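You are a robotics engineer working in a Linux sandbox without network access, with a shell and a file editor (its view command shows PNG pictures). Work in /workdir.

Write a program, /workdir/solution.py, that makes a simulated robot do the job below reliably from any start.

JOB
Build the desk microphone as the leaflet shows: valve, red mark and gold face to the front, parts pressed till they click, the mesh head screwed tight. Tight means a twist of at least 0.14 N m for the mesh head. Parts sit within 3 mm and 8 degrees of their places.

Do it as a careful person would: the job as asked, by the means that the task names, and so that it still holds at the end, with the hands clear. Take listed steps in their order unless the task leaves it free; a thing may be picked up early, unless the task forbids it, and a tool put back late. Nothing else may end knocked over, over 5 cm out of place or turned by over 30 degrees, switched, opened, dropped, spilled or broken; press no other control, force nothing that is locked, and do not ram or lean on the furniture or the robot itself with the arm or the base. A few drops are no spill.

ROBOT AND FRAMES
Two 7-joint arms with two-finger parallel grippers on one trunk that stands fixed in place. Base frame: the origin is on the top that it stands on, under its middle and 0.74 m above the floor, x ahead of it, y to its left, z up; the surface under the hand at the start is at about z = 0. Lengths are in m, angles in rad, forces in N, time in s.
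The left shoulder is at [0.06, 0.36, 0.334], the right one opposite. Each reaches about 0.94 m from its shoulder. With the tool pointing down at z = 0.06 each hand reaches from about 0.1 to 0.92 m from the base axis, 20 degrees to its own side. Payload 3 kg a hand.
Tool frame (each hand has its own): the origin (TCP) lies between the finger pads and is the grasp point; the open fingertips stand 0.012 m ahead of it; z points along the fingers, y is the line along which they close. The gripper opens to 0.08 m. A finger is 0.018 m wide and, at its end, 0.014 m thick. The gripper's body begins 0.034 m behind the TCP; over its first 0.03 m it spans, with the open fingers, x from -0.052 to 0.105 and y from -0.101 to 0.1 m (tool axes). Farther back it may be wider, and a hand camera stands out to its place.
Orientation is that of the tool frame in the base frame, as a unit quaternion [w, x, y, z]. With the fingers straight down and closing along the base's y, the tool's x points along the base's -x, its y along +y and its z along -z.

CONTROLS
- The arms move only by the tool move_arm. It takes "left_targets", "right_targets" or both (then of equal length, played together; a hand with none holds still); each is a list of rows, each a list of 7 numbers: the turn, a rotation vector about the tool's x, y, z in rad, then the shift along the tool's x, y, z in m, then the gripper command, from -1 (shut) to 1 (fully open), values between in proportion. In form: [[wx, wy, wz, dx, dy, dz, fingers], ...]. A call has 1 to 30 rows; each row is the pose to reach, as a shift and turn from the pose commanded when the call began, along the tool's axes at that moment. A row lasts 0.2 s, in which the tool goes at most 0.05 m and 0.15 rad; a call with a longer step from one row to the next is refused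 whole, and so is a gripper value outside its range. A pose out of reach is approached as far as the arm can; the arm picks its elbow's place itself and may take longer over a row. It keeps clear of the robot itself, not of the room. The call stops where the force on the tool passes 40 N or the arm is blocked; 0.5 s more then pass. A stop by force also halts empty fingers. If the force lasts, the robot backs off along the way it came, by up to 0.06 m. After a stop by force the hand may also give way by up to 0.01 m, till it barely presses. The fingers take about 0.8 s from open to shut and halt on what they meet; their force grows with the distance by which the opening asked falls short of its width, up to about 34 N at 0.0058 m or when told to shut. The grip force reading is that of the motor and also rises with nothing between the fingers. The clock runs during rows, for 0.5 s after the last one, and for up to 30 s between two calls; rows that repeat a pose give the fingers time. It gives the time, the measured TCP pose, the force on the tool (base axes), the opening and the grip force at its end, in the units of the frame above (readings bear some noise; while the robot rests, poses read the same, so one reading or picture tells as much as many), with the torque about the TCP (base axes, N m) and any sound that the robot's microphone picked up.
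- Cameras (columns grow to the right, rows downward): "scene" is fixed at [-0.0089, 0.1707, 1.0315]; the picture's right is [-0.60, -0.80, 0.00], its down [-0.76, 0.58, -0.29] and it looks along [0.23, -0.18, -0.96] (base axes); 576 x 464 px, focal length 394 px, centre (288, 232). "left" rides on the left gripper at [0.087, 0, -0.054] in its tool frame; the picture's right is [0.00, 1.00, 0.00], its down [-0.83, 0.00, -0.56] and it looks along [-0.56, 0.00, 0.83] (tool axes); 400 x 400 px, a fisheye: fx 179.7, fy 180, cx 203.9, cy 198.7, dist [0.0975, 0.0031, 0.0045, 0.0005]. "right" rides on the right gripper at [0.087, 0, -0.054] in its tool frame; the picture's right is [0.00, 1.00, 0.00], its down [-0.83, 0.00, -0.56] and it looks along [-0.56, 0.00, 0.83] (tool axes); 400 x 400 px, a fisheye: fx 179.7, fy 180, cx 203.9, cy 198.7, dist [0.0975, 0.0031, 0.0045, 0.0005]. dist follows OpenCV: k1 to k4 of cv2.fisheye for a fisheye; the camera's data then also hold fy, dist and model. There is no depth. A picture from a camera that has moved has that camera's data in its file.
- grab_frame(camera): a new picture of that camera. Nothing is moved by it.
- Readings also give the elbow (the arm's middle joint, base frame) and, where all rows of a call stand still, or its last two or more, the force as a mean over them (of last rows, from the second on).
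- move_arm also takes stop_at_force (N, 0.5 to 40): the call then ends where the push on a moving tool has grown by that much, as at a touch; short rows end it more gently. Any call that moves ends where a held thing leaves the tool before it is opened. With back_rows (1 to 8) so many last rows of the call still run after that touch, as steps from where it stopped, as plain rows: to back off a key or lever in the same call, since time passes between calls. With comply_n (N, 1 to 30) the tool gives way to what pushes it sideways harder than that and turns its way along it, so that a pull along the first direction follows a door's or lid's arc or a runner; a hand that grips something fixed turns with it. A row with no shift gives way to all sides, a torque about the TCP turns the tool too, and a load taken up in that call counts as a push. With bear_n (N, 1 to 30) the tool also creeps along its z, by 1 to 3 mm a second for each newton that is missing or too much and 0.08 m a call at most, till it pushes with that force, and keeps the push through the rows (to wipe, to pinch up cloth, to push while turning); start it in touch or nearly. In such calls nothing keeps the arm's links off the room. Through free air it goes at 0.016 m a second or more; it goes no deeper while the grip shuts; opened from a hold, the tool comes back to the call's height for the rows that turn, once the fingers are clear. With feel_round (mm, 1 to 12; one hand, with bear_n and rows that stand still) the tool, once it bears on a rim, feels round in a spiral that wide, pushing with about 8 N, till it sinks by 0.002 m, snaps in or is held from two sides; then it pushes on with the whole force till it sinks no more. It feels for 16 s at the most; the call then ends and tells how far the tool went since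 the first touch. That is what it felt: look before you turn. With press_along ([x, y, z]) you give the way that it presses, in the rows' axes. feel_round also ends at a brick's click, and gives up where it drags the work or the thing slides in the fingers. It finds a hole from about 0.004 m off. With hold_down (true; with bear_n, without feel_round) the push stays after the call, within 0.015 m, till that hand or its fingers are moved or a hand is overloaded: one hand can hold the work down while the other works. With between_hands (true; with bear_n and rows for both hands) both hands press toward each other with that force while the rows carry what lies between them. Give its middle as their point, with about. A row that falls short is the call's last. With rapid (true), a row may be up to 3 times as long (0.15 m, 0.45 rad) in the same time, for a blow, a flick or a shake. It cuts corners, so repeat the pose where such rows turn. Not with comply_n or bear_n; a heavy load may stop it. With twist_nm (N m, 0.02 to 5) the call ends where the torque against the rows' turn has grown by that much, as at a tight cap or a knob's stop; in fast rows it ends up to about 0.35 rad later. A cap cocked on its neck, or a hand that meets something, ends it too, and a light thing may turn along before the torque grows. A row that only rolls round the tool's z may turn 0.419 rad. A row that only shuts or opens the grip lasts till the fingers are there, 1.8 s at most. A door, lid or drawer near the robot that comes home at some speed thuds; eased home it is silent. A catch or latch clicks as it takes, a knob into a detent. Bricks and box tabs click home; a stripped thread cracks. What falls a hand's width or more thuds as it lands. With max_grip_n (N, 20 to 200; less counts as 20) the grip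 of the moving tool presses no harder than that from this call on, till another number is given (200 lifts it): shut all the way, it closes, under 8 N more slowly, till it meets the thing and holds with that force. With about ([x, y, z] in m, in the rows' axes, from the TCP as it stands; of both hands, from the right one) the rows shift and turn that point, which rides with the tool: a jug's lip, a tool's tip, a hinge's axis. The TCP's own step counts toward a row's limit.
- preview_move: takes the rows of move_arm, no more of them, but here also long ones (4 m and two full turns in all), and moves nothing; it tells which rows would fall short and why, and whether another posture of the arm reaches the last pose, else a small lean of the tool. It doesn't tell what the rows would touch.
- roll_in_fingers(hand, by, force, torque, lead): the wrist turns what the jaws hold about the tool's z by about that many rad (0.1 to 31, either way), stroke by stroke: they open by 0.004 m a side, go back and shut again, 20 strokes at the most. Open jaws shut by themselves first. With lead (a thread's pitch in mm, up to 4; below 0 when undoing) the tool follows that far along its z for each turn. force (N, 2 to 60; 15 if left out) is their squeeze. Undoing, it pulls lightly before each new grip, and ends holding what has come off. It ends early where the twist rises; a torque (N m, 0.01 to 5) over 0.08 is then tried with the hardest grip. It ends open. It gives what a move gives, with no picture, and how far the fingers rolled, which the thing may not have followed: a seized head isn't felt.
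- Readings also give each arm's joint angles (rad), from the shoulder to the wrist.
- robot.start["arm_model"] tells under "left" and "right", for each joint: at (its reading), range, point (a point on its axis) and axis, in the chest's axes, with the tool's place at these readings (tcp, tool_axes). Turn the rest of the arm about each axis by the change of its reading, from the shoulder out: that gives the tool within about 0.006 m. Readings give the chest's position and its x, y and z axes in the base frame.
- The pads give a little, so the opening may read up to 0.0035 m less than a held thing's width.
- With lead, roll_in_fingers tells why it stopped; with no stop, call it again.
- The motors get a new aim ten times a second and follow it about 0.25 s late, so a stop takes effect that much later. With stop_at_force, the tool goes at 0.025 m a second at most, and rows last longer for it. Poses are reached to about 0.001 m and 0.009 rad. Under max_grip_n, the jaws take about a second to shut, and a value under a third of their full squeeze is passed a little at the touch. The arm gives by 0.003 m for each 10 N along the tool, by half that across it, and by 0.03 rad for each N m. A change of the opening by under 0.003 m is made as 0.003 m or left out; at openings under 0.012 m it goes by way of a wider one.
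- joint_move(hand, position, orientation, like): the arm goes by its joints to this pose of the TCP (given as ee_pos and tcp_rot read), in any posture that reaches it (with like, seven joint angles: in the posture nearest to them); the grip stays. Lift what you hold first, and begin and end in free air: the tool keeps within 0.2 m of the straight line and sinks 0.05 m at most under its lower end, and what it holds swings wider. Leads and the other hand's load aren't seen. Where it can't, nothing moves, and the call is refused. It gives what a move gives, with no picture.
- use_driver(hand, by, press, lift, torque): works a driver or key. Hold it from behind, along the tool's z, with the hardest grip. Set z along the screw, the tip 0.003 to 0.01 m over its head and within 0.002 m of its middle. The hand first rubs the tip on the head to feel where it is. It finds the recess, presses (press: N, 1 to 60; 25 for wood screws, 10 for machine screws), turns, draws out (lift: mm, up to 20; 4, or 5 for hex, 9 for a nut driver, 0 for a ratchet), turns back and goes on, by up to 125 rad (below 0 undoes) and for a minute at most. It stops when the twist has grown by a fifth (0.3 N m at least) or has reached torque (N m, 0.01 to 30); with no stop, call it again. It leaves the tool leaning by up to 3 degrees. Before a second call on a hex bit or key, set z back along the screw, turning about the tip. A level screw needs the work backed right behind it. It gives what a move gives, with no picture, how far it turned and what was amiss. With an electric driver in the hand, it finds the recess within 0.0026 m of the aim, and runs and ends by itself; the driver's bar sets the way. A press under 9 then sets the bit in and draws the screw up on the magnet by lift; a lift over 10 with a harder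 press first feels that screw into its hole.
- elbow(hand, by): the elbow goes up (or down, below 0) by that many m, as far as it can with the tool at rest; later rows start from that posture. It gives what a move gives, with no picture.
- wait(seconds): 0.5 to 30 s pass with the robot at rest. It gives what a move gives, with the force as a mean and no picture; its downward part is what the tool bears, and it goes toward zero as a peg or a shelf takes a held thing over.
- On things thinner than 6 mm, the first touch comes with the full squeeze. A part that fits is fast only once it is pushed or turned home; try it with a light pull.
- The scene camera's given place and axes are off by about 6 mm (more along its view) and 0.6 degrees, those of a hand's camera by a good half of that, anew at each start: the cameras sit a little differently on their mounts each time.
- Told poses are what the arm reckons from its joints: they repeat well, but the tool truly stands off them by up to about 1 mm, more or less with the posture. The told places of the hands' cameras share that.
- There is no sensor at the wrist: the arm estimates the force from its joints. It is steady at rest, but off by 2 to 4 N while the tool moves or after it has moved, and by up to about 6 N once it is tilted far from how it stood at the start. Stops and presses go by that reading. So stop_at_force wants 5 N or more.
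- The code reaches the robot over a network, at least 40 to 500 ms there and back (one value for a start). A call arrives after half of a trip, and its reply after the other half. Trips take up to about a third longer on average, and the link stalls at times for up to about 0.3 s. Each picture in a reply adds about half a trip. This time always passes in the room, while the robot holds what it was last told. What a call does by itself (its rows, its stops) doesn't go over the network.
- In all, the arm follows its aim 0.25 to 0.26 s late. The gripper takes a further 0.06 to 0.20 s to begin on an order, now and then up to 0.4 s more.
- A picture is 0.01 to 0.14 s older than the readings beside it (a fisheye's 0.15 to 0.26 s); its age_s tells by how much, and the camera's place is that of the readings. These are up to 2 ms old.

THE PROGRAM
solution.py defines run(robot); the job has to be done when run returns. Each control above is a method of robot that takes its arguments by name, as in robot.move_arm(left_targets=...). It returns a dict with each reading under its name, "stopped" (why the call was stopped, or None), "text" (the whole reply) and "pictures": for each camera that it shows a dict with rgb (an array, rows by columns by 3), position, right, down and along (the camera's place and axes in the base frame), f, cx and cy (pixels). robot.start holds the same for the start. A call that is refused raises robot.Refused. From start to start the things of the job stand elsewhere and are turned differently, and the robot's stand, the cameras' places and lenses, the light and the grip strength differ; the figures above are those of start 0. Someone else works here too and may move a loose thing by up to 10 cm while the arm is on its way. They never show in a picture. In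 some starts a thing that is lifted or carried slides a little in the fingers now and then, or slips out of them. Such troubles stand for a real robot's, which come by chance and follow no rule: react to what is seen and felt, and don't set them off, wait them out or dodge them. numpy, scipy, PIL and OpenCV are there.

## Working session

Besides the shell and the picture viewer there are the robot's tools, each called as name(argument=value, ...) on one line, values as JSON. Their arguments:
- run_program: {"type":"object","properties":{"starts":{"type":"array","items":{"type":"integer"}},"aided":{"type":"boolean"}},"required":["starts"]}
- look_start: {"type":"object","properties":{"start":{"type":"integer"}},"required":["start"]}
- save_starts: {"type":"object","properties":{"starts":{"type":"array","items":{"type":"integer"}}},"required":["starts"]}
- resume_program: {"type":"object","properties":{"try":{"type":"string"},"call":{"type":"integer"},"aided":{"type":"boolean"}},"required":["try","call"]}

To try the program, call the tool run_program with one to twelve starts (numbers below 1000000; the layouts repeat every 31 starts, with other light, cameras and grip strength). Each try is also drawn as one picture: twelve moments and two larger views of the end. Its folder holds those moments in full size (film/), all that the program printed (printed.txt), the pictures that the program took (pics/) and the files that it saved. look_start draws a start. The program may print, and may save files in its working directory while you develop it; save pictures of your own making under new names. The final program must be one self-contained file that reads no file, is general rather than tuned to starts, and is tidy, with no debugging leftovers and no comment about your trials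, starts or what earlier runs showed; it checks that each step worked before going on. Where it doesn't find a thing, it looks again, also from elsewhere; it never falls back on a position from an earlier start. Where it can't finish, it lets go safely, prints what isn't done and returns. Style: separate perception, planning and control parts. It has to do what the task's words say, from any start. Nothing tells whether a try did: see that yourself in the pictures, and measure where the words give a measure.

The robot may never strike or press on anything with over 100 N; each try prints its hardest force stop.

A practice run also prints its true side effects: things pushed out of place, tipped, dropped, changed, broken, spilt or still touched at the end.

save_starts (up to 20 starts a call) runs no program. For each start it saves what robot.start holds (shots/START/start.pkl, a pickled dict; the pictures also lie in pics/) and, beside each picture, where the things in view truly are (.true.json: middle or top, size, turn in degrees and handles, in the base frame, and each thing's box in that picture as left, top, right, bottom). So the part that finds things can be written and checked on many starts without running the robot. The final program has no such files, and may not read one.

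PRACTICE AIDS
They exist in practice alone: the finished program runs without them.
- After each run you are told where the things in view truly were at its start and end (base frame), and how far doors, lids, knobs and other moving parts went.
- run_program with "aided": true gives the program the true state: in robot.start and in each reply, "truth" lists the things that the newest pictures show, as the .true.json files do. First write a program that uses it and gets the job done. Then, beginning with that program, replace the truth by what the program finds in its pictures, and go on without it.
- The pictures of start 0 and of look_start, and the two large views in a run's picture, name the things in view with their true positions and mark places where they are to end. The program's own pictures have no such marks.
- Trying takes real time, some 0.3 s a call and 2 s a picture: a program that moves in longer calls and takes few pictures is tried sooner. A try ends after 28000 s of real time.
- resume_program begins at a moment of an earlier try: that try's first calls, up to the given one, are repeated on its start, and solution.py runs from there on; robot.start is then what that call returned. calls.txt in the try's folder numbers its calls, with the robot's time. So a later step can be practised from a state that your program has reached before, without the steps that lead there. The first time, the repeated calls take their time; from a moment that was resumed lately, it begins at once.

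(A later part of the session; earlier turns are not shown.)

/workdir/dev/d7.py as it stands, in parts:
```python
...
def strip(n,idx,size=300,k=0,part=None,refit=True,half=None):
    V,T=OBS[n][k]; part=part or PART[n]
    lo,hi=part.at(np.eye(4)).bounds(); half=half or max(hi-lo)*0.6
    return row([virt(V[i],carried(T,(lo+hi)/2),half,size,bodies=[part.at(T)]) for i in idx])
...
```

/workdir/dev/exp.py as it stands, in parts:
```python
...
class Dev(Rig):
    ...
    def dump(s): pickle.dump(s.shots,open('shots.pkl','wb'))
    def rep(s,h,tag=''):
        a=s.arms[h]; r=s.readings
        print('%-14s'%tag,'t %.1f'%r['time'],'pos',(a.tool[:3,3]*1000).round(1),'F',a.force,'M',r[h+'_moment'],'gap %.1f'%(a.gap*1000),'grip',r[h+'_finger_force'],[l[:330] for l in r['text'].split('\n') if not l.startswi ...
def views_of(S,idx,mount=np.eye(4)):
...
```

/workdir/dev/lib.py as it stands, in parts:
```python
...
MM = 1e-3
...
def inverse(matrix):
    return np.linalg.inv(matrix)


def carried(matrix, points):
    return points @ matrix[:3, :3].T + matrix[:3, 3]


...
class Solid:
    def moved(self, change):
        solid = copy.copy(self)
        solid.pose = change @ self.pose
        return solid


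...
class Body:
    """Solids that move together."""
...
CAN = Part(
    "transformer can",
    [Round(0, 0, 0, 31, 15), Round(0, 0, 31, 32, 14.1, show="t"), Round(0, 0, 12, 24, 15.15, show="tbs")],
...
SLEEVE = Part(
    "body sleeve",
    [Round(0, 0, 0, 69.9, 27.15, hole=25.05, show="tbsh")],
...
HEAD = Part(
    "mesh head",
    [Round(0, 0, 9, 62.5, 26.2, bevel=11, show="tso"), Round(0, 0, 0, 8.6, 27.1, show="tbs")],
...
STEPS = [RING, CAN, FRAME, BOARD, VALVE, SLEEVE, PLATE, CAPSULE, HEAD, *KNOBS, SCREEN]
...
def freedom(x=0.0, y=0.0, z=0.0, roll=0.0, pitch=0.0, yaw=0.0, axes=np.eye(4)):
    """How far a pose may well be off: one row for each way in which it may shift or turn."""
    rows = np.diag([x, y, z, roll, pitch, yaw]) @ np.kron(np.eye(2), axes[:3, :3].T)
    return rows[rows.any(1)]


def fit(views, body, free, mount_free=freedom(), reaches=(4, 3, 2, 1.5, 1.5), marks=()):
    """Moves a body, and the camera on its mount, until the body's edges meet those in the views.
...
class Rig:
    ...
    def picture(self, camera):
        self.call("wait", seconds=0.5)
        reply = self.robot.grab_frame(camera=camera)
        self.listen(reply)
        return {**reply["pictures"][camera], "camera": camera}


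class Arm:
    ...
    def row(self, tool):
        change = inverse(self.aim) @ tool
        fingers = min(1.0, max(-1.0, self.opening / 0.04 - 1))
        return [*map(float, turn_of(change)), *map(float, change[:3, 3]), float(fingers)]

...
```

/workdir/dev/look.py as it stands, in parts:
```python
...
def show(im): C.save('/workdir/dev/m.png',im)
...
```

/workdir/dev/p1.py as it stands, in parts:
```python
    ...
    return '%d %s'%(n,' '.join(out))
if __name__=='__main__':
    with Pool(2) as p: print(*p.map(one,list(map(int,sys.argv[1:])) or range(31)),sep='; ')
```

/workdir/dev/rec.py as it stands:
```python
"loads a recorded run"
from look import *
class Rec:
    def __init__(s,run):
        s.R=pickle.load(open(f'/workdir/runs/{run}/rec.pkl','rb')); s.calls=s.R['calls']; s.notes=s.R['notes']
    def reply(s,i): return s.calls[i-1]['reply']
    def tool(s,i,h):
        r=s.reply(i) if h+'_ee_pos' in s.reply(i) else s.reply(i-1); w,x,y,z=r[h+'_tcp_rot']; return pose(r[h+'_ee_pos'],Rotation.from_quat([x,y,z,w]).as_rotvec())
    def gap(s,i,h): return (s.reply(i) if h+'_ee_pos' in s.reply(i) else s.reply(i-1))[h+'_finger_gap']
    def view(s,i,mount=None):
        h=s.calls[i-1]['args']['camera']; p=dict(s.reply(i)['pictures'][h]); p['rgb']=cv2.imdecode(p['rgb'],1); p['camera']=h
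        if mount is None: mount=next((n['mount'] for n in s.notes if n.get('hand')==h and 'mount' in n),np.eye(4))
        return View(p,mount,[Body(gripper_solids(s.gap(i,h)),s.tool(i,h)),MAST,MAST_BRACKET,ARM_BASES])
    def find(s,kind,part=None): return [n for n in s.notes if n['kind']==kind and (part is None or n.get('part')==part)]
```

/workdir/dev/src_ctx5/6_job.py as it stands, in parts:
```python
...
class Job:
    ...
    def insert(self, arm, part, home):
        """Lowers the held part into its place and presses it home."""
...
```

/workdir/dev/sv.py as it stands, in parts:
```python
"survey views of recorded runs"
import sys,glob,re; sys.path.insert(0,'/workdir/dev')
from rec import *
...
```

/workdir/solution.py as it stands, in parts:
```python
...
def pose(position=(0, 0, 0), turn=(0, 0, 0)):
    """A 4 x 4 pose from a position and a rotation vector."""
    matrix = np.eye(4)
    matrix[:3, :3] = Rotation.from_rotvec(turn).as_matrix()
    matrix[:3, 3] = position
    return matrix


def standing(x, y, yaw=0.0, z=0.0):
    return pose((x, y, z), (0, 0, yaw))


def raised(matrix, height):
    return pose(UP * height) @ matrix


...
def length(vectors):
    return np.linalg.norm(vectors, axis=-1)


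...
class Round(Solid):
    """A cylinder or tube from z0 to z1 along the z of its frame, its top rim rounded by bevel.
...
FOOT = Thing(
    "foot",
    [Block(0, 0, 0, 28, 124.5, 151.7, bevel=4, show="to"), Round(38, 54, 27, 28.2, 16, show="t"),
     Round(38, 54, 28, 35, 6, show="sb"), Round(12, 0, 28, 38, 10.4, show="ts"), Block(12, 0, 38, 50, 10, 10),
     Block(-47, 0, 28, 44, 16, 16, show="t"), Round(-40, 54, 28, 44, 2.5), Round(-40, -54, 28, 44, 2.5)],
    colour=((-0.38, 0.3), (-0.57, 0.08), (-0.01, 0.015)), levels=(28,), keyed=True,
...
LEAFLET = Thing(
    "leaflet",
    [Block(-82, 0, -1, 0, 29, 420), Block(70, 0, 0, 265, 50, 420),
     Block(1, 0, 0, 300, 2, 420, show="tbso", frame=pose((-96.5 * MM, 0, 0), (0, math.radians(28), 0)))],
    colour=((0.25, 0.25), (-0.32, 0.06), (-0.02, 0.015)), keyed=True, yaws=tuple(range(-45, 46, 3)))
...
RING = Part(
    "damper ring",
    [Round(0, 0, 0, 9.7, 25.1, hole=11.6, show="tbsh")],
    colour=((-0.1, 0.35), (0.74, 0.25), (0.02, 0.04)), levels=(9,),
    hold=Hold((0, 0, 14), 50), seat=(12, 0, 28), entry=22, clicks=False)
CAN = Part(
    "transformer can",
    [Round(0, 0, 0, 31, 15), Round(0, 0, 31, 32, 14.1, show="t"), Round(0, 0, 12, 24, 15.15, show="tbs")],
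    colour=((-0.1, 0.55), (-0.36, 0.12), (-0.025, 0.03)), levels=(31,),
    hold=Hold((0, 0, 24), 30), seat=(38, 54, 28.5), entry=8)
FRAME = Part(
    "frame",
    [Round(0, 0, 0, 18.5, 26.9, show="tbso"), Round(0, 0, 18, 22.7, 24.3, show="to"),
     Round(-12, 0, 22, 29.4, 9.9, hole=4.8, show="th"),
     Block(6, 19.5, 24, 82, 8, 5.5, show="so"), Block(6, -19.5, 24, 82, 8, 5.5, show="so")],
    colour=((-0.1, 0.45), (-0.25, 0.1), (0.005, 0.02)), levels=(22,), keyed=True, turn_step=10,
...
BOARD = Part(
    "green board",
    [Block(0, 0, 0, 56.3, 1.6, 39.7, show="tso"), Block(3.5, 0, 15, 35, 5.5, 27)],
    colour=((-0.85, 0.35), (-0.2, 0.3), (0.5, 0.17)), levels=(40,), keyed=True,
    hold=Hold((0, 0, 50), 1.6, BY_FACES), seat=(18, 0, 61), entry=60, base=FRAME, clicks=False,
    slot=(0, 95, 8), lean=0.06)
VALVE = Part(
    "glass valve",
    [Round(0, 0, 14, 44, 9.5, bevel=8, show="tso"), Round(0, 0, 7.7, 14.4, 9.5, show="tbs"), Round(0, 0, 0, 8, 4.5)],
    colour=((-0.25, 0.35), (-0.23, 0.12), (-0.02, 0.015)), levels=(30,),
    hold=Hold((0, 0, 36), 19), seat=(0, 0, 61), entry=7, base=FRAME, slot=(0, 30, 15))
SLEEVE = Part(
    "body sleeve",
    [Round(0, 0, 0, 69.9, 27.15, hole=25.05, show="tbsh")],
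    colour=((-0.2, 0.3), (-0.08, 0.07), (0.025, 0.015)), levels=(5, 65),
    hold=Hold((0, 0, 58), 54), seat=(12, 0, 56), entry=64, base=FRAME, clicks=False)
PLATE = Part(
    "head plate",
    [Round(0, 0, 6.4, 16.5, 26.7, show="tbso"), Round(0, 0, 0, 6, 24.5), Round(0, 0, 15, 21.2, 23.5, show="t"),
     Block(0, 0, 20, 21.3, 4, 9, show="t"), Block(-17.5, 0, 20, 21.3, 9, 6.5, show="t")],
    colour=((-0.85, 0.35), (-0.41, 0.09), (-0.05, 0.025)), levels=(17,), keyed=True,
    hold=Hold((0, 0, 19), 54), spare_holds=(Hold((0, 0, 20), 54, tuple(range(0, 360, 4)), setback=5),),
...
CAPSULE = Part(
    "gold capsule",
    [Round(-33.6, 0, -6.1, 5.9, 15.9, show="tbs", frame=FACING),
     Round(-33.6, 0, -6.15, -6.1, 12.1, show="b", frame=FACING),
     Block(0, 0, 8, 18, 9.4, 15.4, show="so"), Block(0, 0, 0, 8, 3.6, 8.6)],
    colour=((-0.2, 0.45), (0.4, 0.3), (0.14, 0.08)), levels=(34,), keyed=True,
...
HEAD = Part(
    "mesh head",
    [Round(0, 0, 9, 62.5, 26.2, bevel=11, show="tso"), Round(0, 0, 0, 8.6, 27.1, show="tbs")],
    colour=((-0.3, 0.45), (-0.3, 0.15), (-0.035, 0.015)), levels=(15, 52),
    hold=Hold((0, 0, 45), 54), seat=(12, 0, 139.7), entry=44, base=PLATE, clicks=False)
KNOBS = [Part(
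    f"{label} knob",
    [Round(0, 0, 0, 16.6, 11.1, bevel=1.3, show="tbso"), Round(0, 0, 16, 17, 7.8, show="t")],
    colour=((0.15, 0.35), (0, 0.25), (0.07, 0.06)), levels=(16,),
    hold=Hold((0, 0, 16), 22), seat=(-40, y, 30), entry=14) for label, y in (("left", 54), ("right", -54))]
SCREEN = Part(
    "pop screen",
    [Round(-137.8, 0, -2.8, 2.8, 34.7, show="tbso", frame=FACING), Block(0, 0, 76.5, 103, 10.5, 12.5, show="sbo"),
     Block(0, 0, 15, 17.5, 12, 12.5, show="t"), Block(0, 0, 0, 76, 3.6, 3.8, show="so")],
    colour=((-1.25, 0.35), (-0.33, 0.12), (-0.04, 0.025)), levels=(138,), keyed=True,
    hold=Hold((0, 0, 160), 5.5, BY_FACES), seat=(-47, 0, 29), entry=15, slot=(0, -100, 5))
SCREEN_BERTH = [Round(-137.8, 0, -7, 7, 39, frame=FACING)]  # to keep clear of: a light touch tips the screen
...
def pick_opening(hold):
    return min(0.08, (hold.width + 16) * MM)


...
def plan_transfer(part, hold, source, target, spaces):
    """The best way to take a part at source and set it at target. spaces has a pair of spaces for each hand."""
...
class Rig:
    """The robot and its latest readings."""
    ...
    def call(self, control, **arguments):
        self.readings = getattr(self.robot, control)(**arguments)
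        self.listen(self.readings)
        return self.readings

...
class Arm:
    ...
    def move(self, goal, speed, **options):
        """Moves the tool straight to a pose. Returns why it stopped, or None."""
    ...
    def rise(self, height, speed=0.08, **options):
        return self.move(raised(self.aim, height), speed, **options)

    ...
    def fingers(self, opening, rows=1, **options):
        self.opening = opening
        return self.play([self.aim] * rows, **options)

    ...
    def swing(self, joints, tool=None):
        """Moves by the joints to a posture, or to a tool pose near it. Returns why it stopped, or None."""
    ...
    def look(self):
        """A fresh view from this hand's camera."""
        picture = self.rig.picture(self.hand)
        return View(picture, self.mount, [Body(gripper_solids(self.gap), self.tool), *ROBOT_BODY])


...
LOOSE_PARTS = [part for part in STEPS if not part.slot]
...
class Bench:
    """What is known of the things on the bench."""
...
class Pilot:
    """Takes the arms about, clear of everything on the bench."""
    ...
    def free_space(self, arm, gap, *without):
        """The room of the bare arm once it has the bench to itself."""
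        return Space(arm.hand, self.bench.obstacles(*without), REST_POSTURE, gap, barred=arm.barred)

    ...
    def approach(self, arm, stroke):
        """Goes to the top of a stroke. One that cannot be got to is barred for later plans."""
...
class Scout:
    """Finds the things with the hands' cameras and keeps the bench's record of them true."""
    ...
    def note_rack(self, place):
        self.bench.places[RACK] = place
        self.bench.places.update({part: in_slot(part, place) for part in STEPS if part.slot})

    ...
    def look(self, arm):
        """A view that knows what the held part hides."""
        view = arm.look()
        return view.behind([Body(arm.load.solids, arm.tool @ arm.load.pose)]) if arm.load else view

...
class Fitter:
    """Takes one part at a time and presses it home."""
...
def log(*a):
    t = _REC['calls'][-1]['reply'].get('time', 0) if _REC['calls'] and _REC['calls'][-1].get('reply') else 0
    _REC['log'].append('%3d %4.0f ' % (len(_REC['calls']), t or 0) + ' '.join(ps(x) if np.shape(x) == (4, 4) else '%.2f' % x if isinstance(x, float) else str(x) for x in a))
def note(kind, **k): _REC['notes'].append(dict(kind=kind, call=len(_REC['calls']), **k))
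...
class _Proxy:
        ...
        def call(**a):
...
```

```bash
cd /workdir && cat > /tmp/a.py <<'E'
import sys; sys.path.insert(0,'/workdir/dev')
from rec import *
np.set_printoptions(precision=1,suppress=True,linewidth=170)
def trace(run,part,n):
    r=Rec(run); g=r.find('gripped',part)[0]; h=g['hand']; print(run,part)
    for i in range(g['call'],g['call']+n):
        R=r.reply(i)
        if r.calls[i-1]['name'] in('grab_frame','wait'): continue
        t=[t for t in R.get('truth') or () if t['name'].endswith(part)]
        T=r.tool(i,h)
        print(i,R['time'],r.calls[i-1]['name'][:5],r.calls[i-1]['args'].get('hand',''),'z%.0f'%(T[2,3]*1000),'gap%.1f'%(r.gap(i,h)*1000),R[h+'_finger_force'],*((carried(inverse(T),np.array(t[0]['centre']))*1000,t[0].get('tilt'),t[0]['yaw']) if t else ()),R.get('heard') or '')
    return r
r=trace('060_start118','transformer can',9); r=trace('060_start118','body sleeve',9); a=r.view(369); r2=trace('060_start110','mesh head',8); b=r2.view(460)
g=r2.find('gripped','mesh head')[0]['call']
show(row([cv2.resize((v.rgb[0:260,70:330]*255).astype(np.uint8),None,fx=1.4,fy=1.4,interpolation=cv2.INTER_CUBIC) for v in (r.view(r.find('gripped','body sleeve')[0]['call']),a,r2.view(g),b)]))
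E
python /tmp/a.py; dev/L 060_start118 | awk '$1>=128 && $1<=160' | grep -v "TRUE\|held" | head -14
```

```text
060_start118 transformer can
136 185.1 move_  z46 gap28.8 40.9 [1.8 0.3 9.5] 0 -79.0 
137 186.6 move_  z105 gap0.0 29.4 [-11.7   2.   87.2] 2 -76.0 
138 187.7 move_  z105 gap40.0 0.1 [-12.2   0.7  88. ] 0 -76.0 
139 190.4 joint right z394 gap40.0 0.0 [129.4 122.7 378.9] 0 -76.0 
140 191.9 joint right z663 gap40.0 0.0 [202.3 193.6 671.7] 0 -76.0 
141 193.6 joint left z663 gap40.0 0.0 [199.7 195.9 671.4] 0 -76.0 
142 195.3 joint left z663 gap40.0 0.1 [199.8 196.  671.5] 0 -76.0 
060_start118 body sleeve
365 441.2 move_  z79 gap54.4 0.2 [ 7.2 -0.  43.8] 0 -118.0 
366 442.3 move_  z110 gap52.2 40.8 [ 7.5  0.3 43.9] 0 -118.0 
367 445.4 joint right z204 gap52.2 40.8 [ 6.5 -0.5 43.5] 0 -37.0 
370 448.1 move_  z183 gap52.2 40.9 [ 4.9  0.2 43.5] 3 -36.0 
371 448.8 move_  z183 gap52.2 40.7 [ 5.4 -0.  43.5] 3 -36.0 
060_start110 mesh head
456 588.5 move_  z67 gap51.9 28.8 [-9.5 -0.5 31. ] 0 -128.0 
457 589.4 move_  z104 gap51.9 29.1 [-10.   -0.3  30.6] 0 -128.0 
458 591.0 joint right z256 gap51.7 29.1 [-18.7  -0.4  26.3] 29 -131.0 
461 593.8 move_  z245 gap51.9 29.6 [-15.1  -0.5  18.7] 26 -131.0 
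462 595.0 move_  z240 gap52.2 30.3 [-13.7  -0.9  13.9] 26 -131.0 
131 0 check transformer can [433.3 -88. 0.] [0. 0. 0.] 0.81 92
131 0 at grip [0.8 -0.2 0.2] [-0. -0.1 -0.1]
133 183 gripped gap 28.8 40.50 [-0.2, 0.1, 0.1]
137 187 TROUBLE the transformer can slipped out of the fingers
144 0 search transformer can [431.7 -88.2 0.] [0. 0. 0.] 0.86 0.81 True
144 0 plan transformer can right cost 2.02 pitch -10 [0.7 0.2 -0.1 2.4 0.1 0.7 0.1] slack 4
151 0 check transformer can [431.9 -88.4 0.] [0. 0. 0.] 0.74 55
155 0 check transformer can [432.2 -88.1 0.] [0. 0. 0.] 0.84 92
155 0 at grip [0.7 0.4 0.2] [-0. -0.1 0.2]
157 216 gripped gap 28.4 40.70 [-3.3, 0.9, 0.4]
```

View /workdir/dev/m.png

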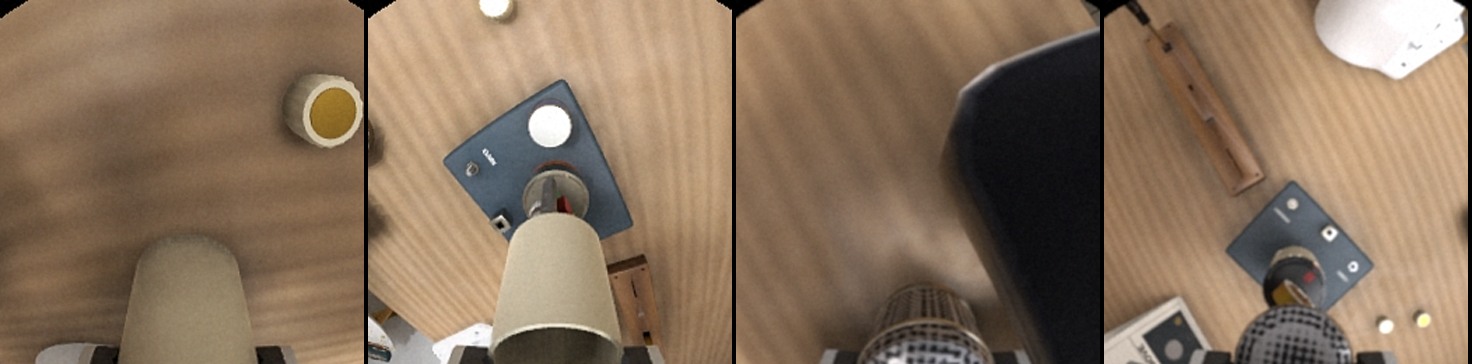

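```bash
cd /workdir/dev && cat > e_slip.py <<'E'

def run(robot):
    rig=Rig(robot); B=Bench(); pilot=Pilot(rig,B); scout=Scout(pilot); F=Fitter(scout)
    def key(p): return {'green board':'board','left knob':'knob','right knob':'knob'}.get(p.name,p.name)
    def tr(p,near=None):
        ts=[t for t in rig.readings.get('truth') or () if t['name'].endswith(key(p))]
        if near is not None: ts.sort(key=lambda t: length(np.array(t['centre'])-near))
        return ts[0] if ts else None
    def T(t): return standing(*t['centre'][:2],math.radians(t['yaw']+90))
    for p in [FOOT,LEAFLET,*LOOSE_PARTS]: B.places[p]=T(tr(p))
    B.places[KNOBS[1]]=T([t for t in rig.readings['truth'] if 'knob' in t['name']][1])
    s=tr(SCREEN)['centre']; scout.note_rack(standing(s[0],s[1]+0.1))
    n=0
    for rnd in range(2):
      for part in [VALVE,CAPSULE,BOARD,RING,FRAME,PLATE,KNOBS[0],SLEEVE,HEAD,CAN,SCREEN]:
        if part not in B.places: continue
        if part is SCREEN: SCREEN_BERTH[:]=[Round(0,0,0,1,1)]
        src=B.places[part]; op=pick_opening(part.hold)
        plan=plan_transfer(part,part.hold,src,src,[(pilot.free_space(a,op),pilot.free_space(a,op,part)) for a in rig.arms.values()])
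        if plan.hand is None or plan.cost>12: continue
        a=rig.arms[plan.hand]; a.fingers(op)
        try: pilot.approach(a,plan.take)
        except Trouble: continue
        a.look(); a.rig.call('wait',seconds=0.5); low=plan.take.low; out=[]
        for k in range(3):
            t=tr(part,low[:3,3])
            if t is None or t.get('tilt',0)>8: out.append('TIPPED %s'%t); break
            d=np.array(t['centre'][:2])-src[:2,3]
            if not part.slot and length(d)>0.02: out.append('MOVED'); B.places[part]=T(t); break
            lo=low if part.slot else pose((*d,0))@low
            if a.move(lo,0.05,stop_at_force=10): out.append('STOP'); break
            a.fingers(0,max_grip_n=200); t0=rig.readings['time']; n+=1
            def rel():
                t=tr(part,a.tool[:3,3]); return carried(inverse(a.tool),np.array(t['centre']))*1000,t.get('tilt',0)
            p0,_=rel(); last=p0; ev=[]
            for nm,f in (('r1',lambda:a.rise(0.02,0.04)),('r2',lambda:a.rise(0.06,0.1)),('up',lambda:a.swing(a.joints,raised(a.aim,0.1))),('dn',lambda:a.swing(a.joints,raised(a.aim,-0.1))),('w',lambda:rig.call('wait',seconds=3))):
                f(); p,tilt=rel()
                if length(p-last)>2.2: ev.append('%s@%.1f %s t%s gap%.0f %s'%(nm,rig.readings['time']-t0,(p-last).round(),tilt,a.gap*1000,rig.readings.get('heard') or ''))
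                last=p
                if a.gap<0.0004: break
            out.append('#%d %s'%(n,' | '.join(ev)) if ev else '.')
            if a.gap>0.0004: a.move(lo,0.05,stop_at_force=8)
            a.fingers(op)
            if ev: a.move(raised(lo,plan.take.height),0.08); a.look(); a.rig.call('wait',seconds=0.5)
        a.move(raised(low,plan.take.height),0.08)
        if any(o!='.' for o in out): print(part.name,'%.0fs'%rig.readings['time'],*out)
    print('lifts',n)
E
python - <<'E'
import glob
text = "\n\n".join(open(f).read().strip("\n") + "\n" for f in sorted(glob.glob('/workdir/src/*.py')))
open('/workdir/solution.py','w').write(text+open('/workdir/dev/e_slip.py').read()+'\ndef log(*a): pass\ndef note(*a,**k): pass\n')
E
```

```text
(no output)
```

run_program(starts=[101,110,118], aided=true)

```text
start 101: the program ran to its end; ended at 1210 s after 691 calls; force stops 0; side effects: none; picture: runs/061_start101/film.png
truly, at the start (base frame, m): microphone foot middle [0.306, -0.024, 0.025], turned -96.0 degrees; damper ring middle [0.15, 0.031, 0.005], turned -88.0 degrees; green amplifier board middle [0.32, -0.16, 0.036], turned -90.0 degrees; body sleeve middle [0.346, 0.339, 0.035], turned -76.0 degrees; transformer can middle [0.319, 0.102, 0.016], turned -63.0 degrees; microphone frame middle [0.098, -0.083, 0.041], turned -83.0 degrees; glass valve middle [0.315, -0.225, 0.038], turned -90.0 degrees; head plate middle [0.126, -0.238, 0.011], turned -125.0 degrees; gold capsule middle [0.315, -0.28, 0.037], turned -90.0 degrees; mesh head middle [0.205, 0.225, 0.032], turned -109.0 degrees; cream knob middle [0.327, 0.215, 0.009], turned -73.0 degrees; cream knob middle [0.402, 0.279, 0.009], turned -90.0 degrees; pop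 screen middle [0.315, -0.355, 0.091], turned -90.0 degrees; microphone leaflet middle [0.563, 0.172, 0.133], turned -100.0 degrees
truly, at the end (base frame, m): microphone foot middle [0.306, -0.024, 0.025], turned -96.0 degrees; green amplifier board middle [0.32, -0.16, 0.036], turned -90.0 degrees; body sleeve middle [0.349, 0.334, 0.035], turned -77.0 degrees; transformer can middle [0.323, 0.1, 0.016], turned -63.0 degrees; microphone frame middle [0.098, -0.083, 0.041], turned -83.0 degrees; glass valve middle [0.315, -0.224, 0.038], turned -116.0 degrees; head plate middle [0.125, -0.239, 0.011], turned -122.0 degrees; gold capsule middle [0.315, -0.28, 0.037], turned -90.0 degrees; mesh head middle [0.207, 0.226, 0.032], turned -110.0 degrees; cream knob middle [0.33, 0.21, 0.009], turned -73.0 degrees; cream knob middle [0.402, 0.279, 0.009], turned -90.0 degrees; pop screen middle [0.316, -0.355, 0.091], turned -90.0 degrees
head plate 310s #13 dn@4.9 [ 0. -0.  4.] t3 gap52  . .
lifts 60

start 110: the program ran to its end; ended at 1040 s after 635 calls; force stops 2, the hardest at 40 N; side effects: none; picture: runs/061_start110/film.png
truly, at the start (base frame, m): microphone foot middle [0.302, -0.116, 0.025], turned -74.0 degrees; damper ring middle [0.161, -0.071, 0.005], turned -69.0 degrees; green amplifier board middle [0.32, -0.26, 0.036], turned -90.0 degrees; body sleeve middle [0.141, 0.217, 0.035], turned -75.0 degrees; transformer can middle [0.323, 0.009, 0.016], turned -100.0 degrees; microphone frame middle [0.169, -0.272, 0.041], turned -83.0 degrees; glass valve middle [0.315, -0.325, 0.038], turned -90.0 degrees; head plate middle [0.191, -0.361, 0.011], turned -74.0 degrees; gold capsule middle [0.315, -0.38, 0.037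], turned -90.0 degrees; mesh head middle [0.107, 0.036, 0.032], turned -127.0 degrees; cream knob middle [0.243, 0.032, 0.009], turned -83.0 degrees; cream knob middle [0.187, 0.055, 0.009], turned -103.0 degrees; pop screen middle [0.315, -0.455, 0.091], turned -90.0 degrees; microphone leaflet middle [0.593, 0.051, 0.133], turned -94.0 degrees
truly, at the end (base frame, m): microphone foot middle [0.302, -0.116, 0.025], turned -74.0 degrees; damper ring middle [0.16, -0.07, 0.005], turned -69.0 degrees; green amplifier board middle [0.32, -0.26, 0.036], turned -90.0 degrees; body sleeve middle [0.151, 0.216, 0.035], turned -80.0 degrees; transformer can middle [0.322, 0.009, 0.016], turned -100.0 degrees; microphone frame middle [0.168, -0.271, 0.041], turned -83.0 degrees; glass valve middle [0.315, -0.325, 0.038], turned -113.0 degrees; head plate middle [0.191, -0.361, 0.011], turned -74.0 degrees; gold capsule middle [0.315, -0.38, 0.037], turned -90.0 degrees; mesh head middle [0.108, 0.035, 0.032], turned -127.0 degrees; cream knob middle [0.243, 0.032, 0.009], turned -98.0 degrees; cream knob middle [0.187, 0.055, 0.009], turned -103.0 degrees; pop screen middle [0.315, -0.455, 0.091], turned -90.0 degrees
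body sleeve 345s #16 r2@2.4 [13. -5. 79.] t0 gap13  | up@3.5 [18. -0. 98.] t0 gap0  . .
pop screen 521s #25 dn@3.4 [ 0. -1. -3.] t1 gap6  #26 dn@3.3 [ 1. -1. -3.] t1 gap6  #27 dn@3.5 [-1.  1. -3.] t0 gap6 
pop screen 1040s #52 dn@3.5 [ 0. -0. -3.] t0 gap6  #53 dn@3.4 [ 2. -1. -4.] t1 gap6  #54 dn@3.3 [ 1. -0. -4.] t1 gap6 
lifts 54

start 118: the program ran to its end; ended at 922 s after 575 calls; force stops 3, the hardest at 40 N; side effects: none; picture: runs/061_start118/film.png
truly, at the start (base frame, m): microphone foot middle [0.265, -0.094, 0.025], turned -84.0 degrees; damper ring middle [0.093, -0.064, 0.005], turned -88.0 degrees; green amplifier board middle [0.32, -0.26, 0.036], turned -90.0 degrees; body sleeve middle [0.173, 0.254, 0.035], turned -122.0 degrees; transformer can middle [0.432, -0.089, 0.016], turned -79.0 degrees; microphone frame middle [0.098, -0.224, 0.041], turned -108.0 degrees; glass valve middle [0.315, -0.325, 0.038], turned -90.0 degrees; head plate middle [0.197, -0.348, 0.011], turned -92.0 degrees; gold capsule middle [0.315, -0.38, 0.037], turned -90.0 degrees; mesh head middle [0.114, 0.048, 0.032], turned -95.0 degrees; cream knob middle [0.295, 0.06, 0.009], turned -98.0 degrees; cream knob middle [0.244, 0.19, 0.009], turned -72.0 degrees; pop screen middle [0.315, -0.455, 0.091], turned -90.0 degrees; microphone leaflet middle [0.589, -0.058, 0.133], turned -95.0 degrees
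truly, at the end (base frame, m): microphone foot middle [0.265, -0.094, 0.025], turned -84.0 degrees; damper ring middle [0.093, -0.064, 0.005], turned -95.0 degrees; green amplifier board middle [0.32, -0.261, 0.036], turned -90.0 degrees; body sleeve middle [0.262, 0.278, 0.027], turned -76.0 degrees; transformer can middle [0.433, -0.089, 0.016], turned -80.0 degrees; microphone frame middle [0.098, -0.224, 0.041], turned -108.0 degrees; glass valve middle [0.315, -0.325, 0.038], turned -118.0 degrees; head plate middle [0.197, -0.348, 0.011], turned -92.0 degrees; gold capsule middle [0.315, -0.38, 0.037], turned -90.0 degrees; mesh head middle [0.114, 0.048, 0.032], turned -96.0 degrees; cream knob middle [0.298, 0.056, 0.009], turned -98.0 degrees; cream knob middle [0.244, 0.19, 0.009], turned -72.0 degrees; pop screen middle [0.315, -0.455, 0.091], turned -90.0 degrees
left knob 248s . #11 up@3.4 [-1. -0.  2.] t0 gap21  .
pop screen 477s #22 dn@3.3 [-1. -1. -3.] t1 gap5  #23 dn@3.3 [ 0. -0. -2.] t1 gap5  #24 dn@3.3 [ 1. -0. -3.] t0 gap5 
body sleeve 758s . . #39 r2@2.4 [ 24. -96.  77.] t76 gap28  | up@3.5 [ 38.   3. 102.] t90 gap0 
pop screen 922s . #47 dn@3.3 [ 1. -0. -3.] t0 gap5  #48 dn@3.4 [-1. -1. -3.] t0 gap5 
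lifts 48
```

```bash
cd /workdir && cat > dev/h1.py <<'E'
"support of held fits against assumed drop"
import sys,glob; sys.path.insert(0,'/workdir/dev')
from rec import *
from multiprocessing import Pool
PN={p.name:p for p in STEPS}
def loads(run):
    r=Rec(run); out=[]; g=None
    for n in r.notes:
        if n['kind']=='gripped': g=n; k=0
        if n['kind']=='load' and g is not None and n['part']==g['part']:
            k+=1
            if k==1: out.append((run,n['call'],PN[n['part']],g['held'],r.view(n['call'],n['mount']),r.tool(n['call'],n['hand'])))
    return out
def at(view,part,held,tool,drop):
    solids=[s.moved(held@pose((0,0,-drop*MM))) for s in part.solids]
    return fit([view],Body(solids,tool),freedom(1*MM,0.3*MM,1*MM,0.002,0.012,0.002,axes=tool))
D=[-20,-15,-10,-5,0,5,10,15,20]
def one(run): return [(run,c,p.name,[at(v,p,h,t,d).support for d in D]) for run,c,p,h,v,t in loads(run)]
if __name__=='__main__':
    runs=[f.split('/')[-2] for f in sorted(glob.glob('/workdir/runs/0[456][0458]*/rec.pkl')) if 'gripped' in open(f.replace('rec.pkl','log.txt')).read()]
    with Pool(2) as p: R=sum(p.map(one,runs),[])
    pickle.dump(R,open('/tmp/h1.pkl','wb'))
    np.set_printoptions(precision=2,suppress=True,linewidth=170)
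    for name in PN:
        S=np.array([x[3] for x in R if x[2]==name]); m=S[:,4]-np.delete(S,[3,4,5],1).max(1)
        print('%-16s'%name,len(S),np.median(S,0),'nominal',np.sort(S[:,4])[:3],'margin',np.sort(m)[:4],round(np.median(m),2))
    for x in R:
        if x[:2] in(('060_start118',369),('060_start110',460)): print(x[:3],np.array(x[3]))
E
time OMP_NUM_THREADS=1 python dev/h1.py
```

```text
damper ring      22 [0.19 0.2  0.32 0.39 0.8  0.31 0.33 0.34 0.2 ] nominal [0.6  0.65 0.71] margin [0.24 0.28 0.29 0.29] 0.41
transformer can  22 [0.28 0.27 0.29 0.26 0.86 0.27 0.47 0.51 0.35] nominal [0.73 0.74 0.79] margin [0.21 0.23 0.26 0.3 ] 0.35
frame            24 [0.44 0.47 0.51 0.76 0.79 0.73 0.54 0.49 0.43] nominal [0.71 0.72 0.73] margin [0.19 0.19 0.2  0.21] 0.25
green board      22 [0.59 0.59 0.65 0.75 0.76 0.76 0.67 0.66 0.63] nominal [0.25 0.48 0.61] margin [-0.55 -0.19 -0.06 -0.06] 0.02
glass valve      21 [0.35 0.3  0.34 0.4  0.64 0.49 0.39 0.38 0.34] nominal [0.31 0.34 0.37] margin [-0.08 -0.05  0.    0.06] 0.2
body sleeve      20 [0.36 0.37 0.34 0.38 0.77 0.5  0.33 0.31 0.31] nominal [0.32 0.64 0.65] margin [-0.55  0.1   0.14  0.27] 0.36
head plate       20 [0.23 0.26 0.34 0.29 0.71 0.3  0.22 0.21 0.27] nominal [0.59 0.6  0.63] margin [0.09 0.15 0.19 0.22] 0.35
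gold capsule     18 [0.23 0.15 0.2  0.34 0.56 0.34 0.45 0.29 0.21] nominal [0.32 0.33 0.35] margin [-0.2  -0.11 -0.08 -0.04] 0.12
mesh head        17 [0.46 0.5  0.59 0.55 0.79 0.58 0.62 0.53 0.45] nominal [0.3  0.6  0.66] margin [-0.08 -0.02  0.1   0.1 ] 0.15
left knob        13 [0.17 0.25 0.12 0.47 0.88 0.74 0.23 0.2  0.32] nominal [0.73 0.84 0.84] margin [0.32 0.46 0.48 0.49] 0.52
right knob       13 [0.2  0.21 0.2  0.29 0.8  0.44 0.22 0.2  0.22] nominal [0.45 0.69 0.77] margin [0.1  0.14 0.2  0.22] 0.51
pop screen       12 [0.49 0.52 0.54 0.64 0.76 0.6  0.5  0.45 0.46] nominal [0.55 0.65 0.66] margin [0.06 0.13 0.13 0.17] 0.18
('060_start110', 460, 'mesh head') [0.36 0.37 0.37 0.33 0.3  0.28 0.2  0.32 0.32]
('060_start118', 369, 'body sleeve') [0.4  0.29 0.23 0.23 0.32 0.36 0.42 0.7  0.87]
real	0m12.716s
user	0m22.527s
sys	0m0.571s
```

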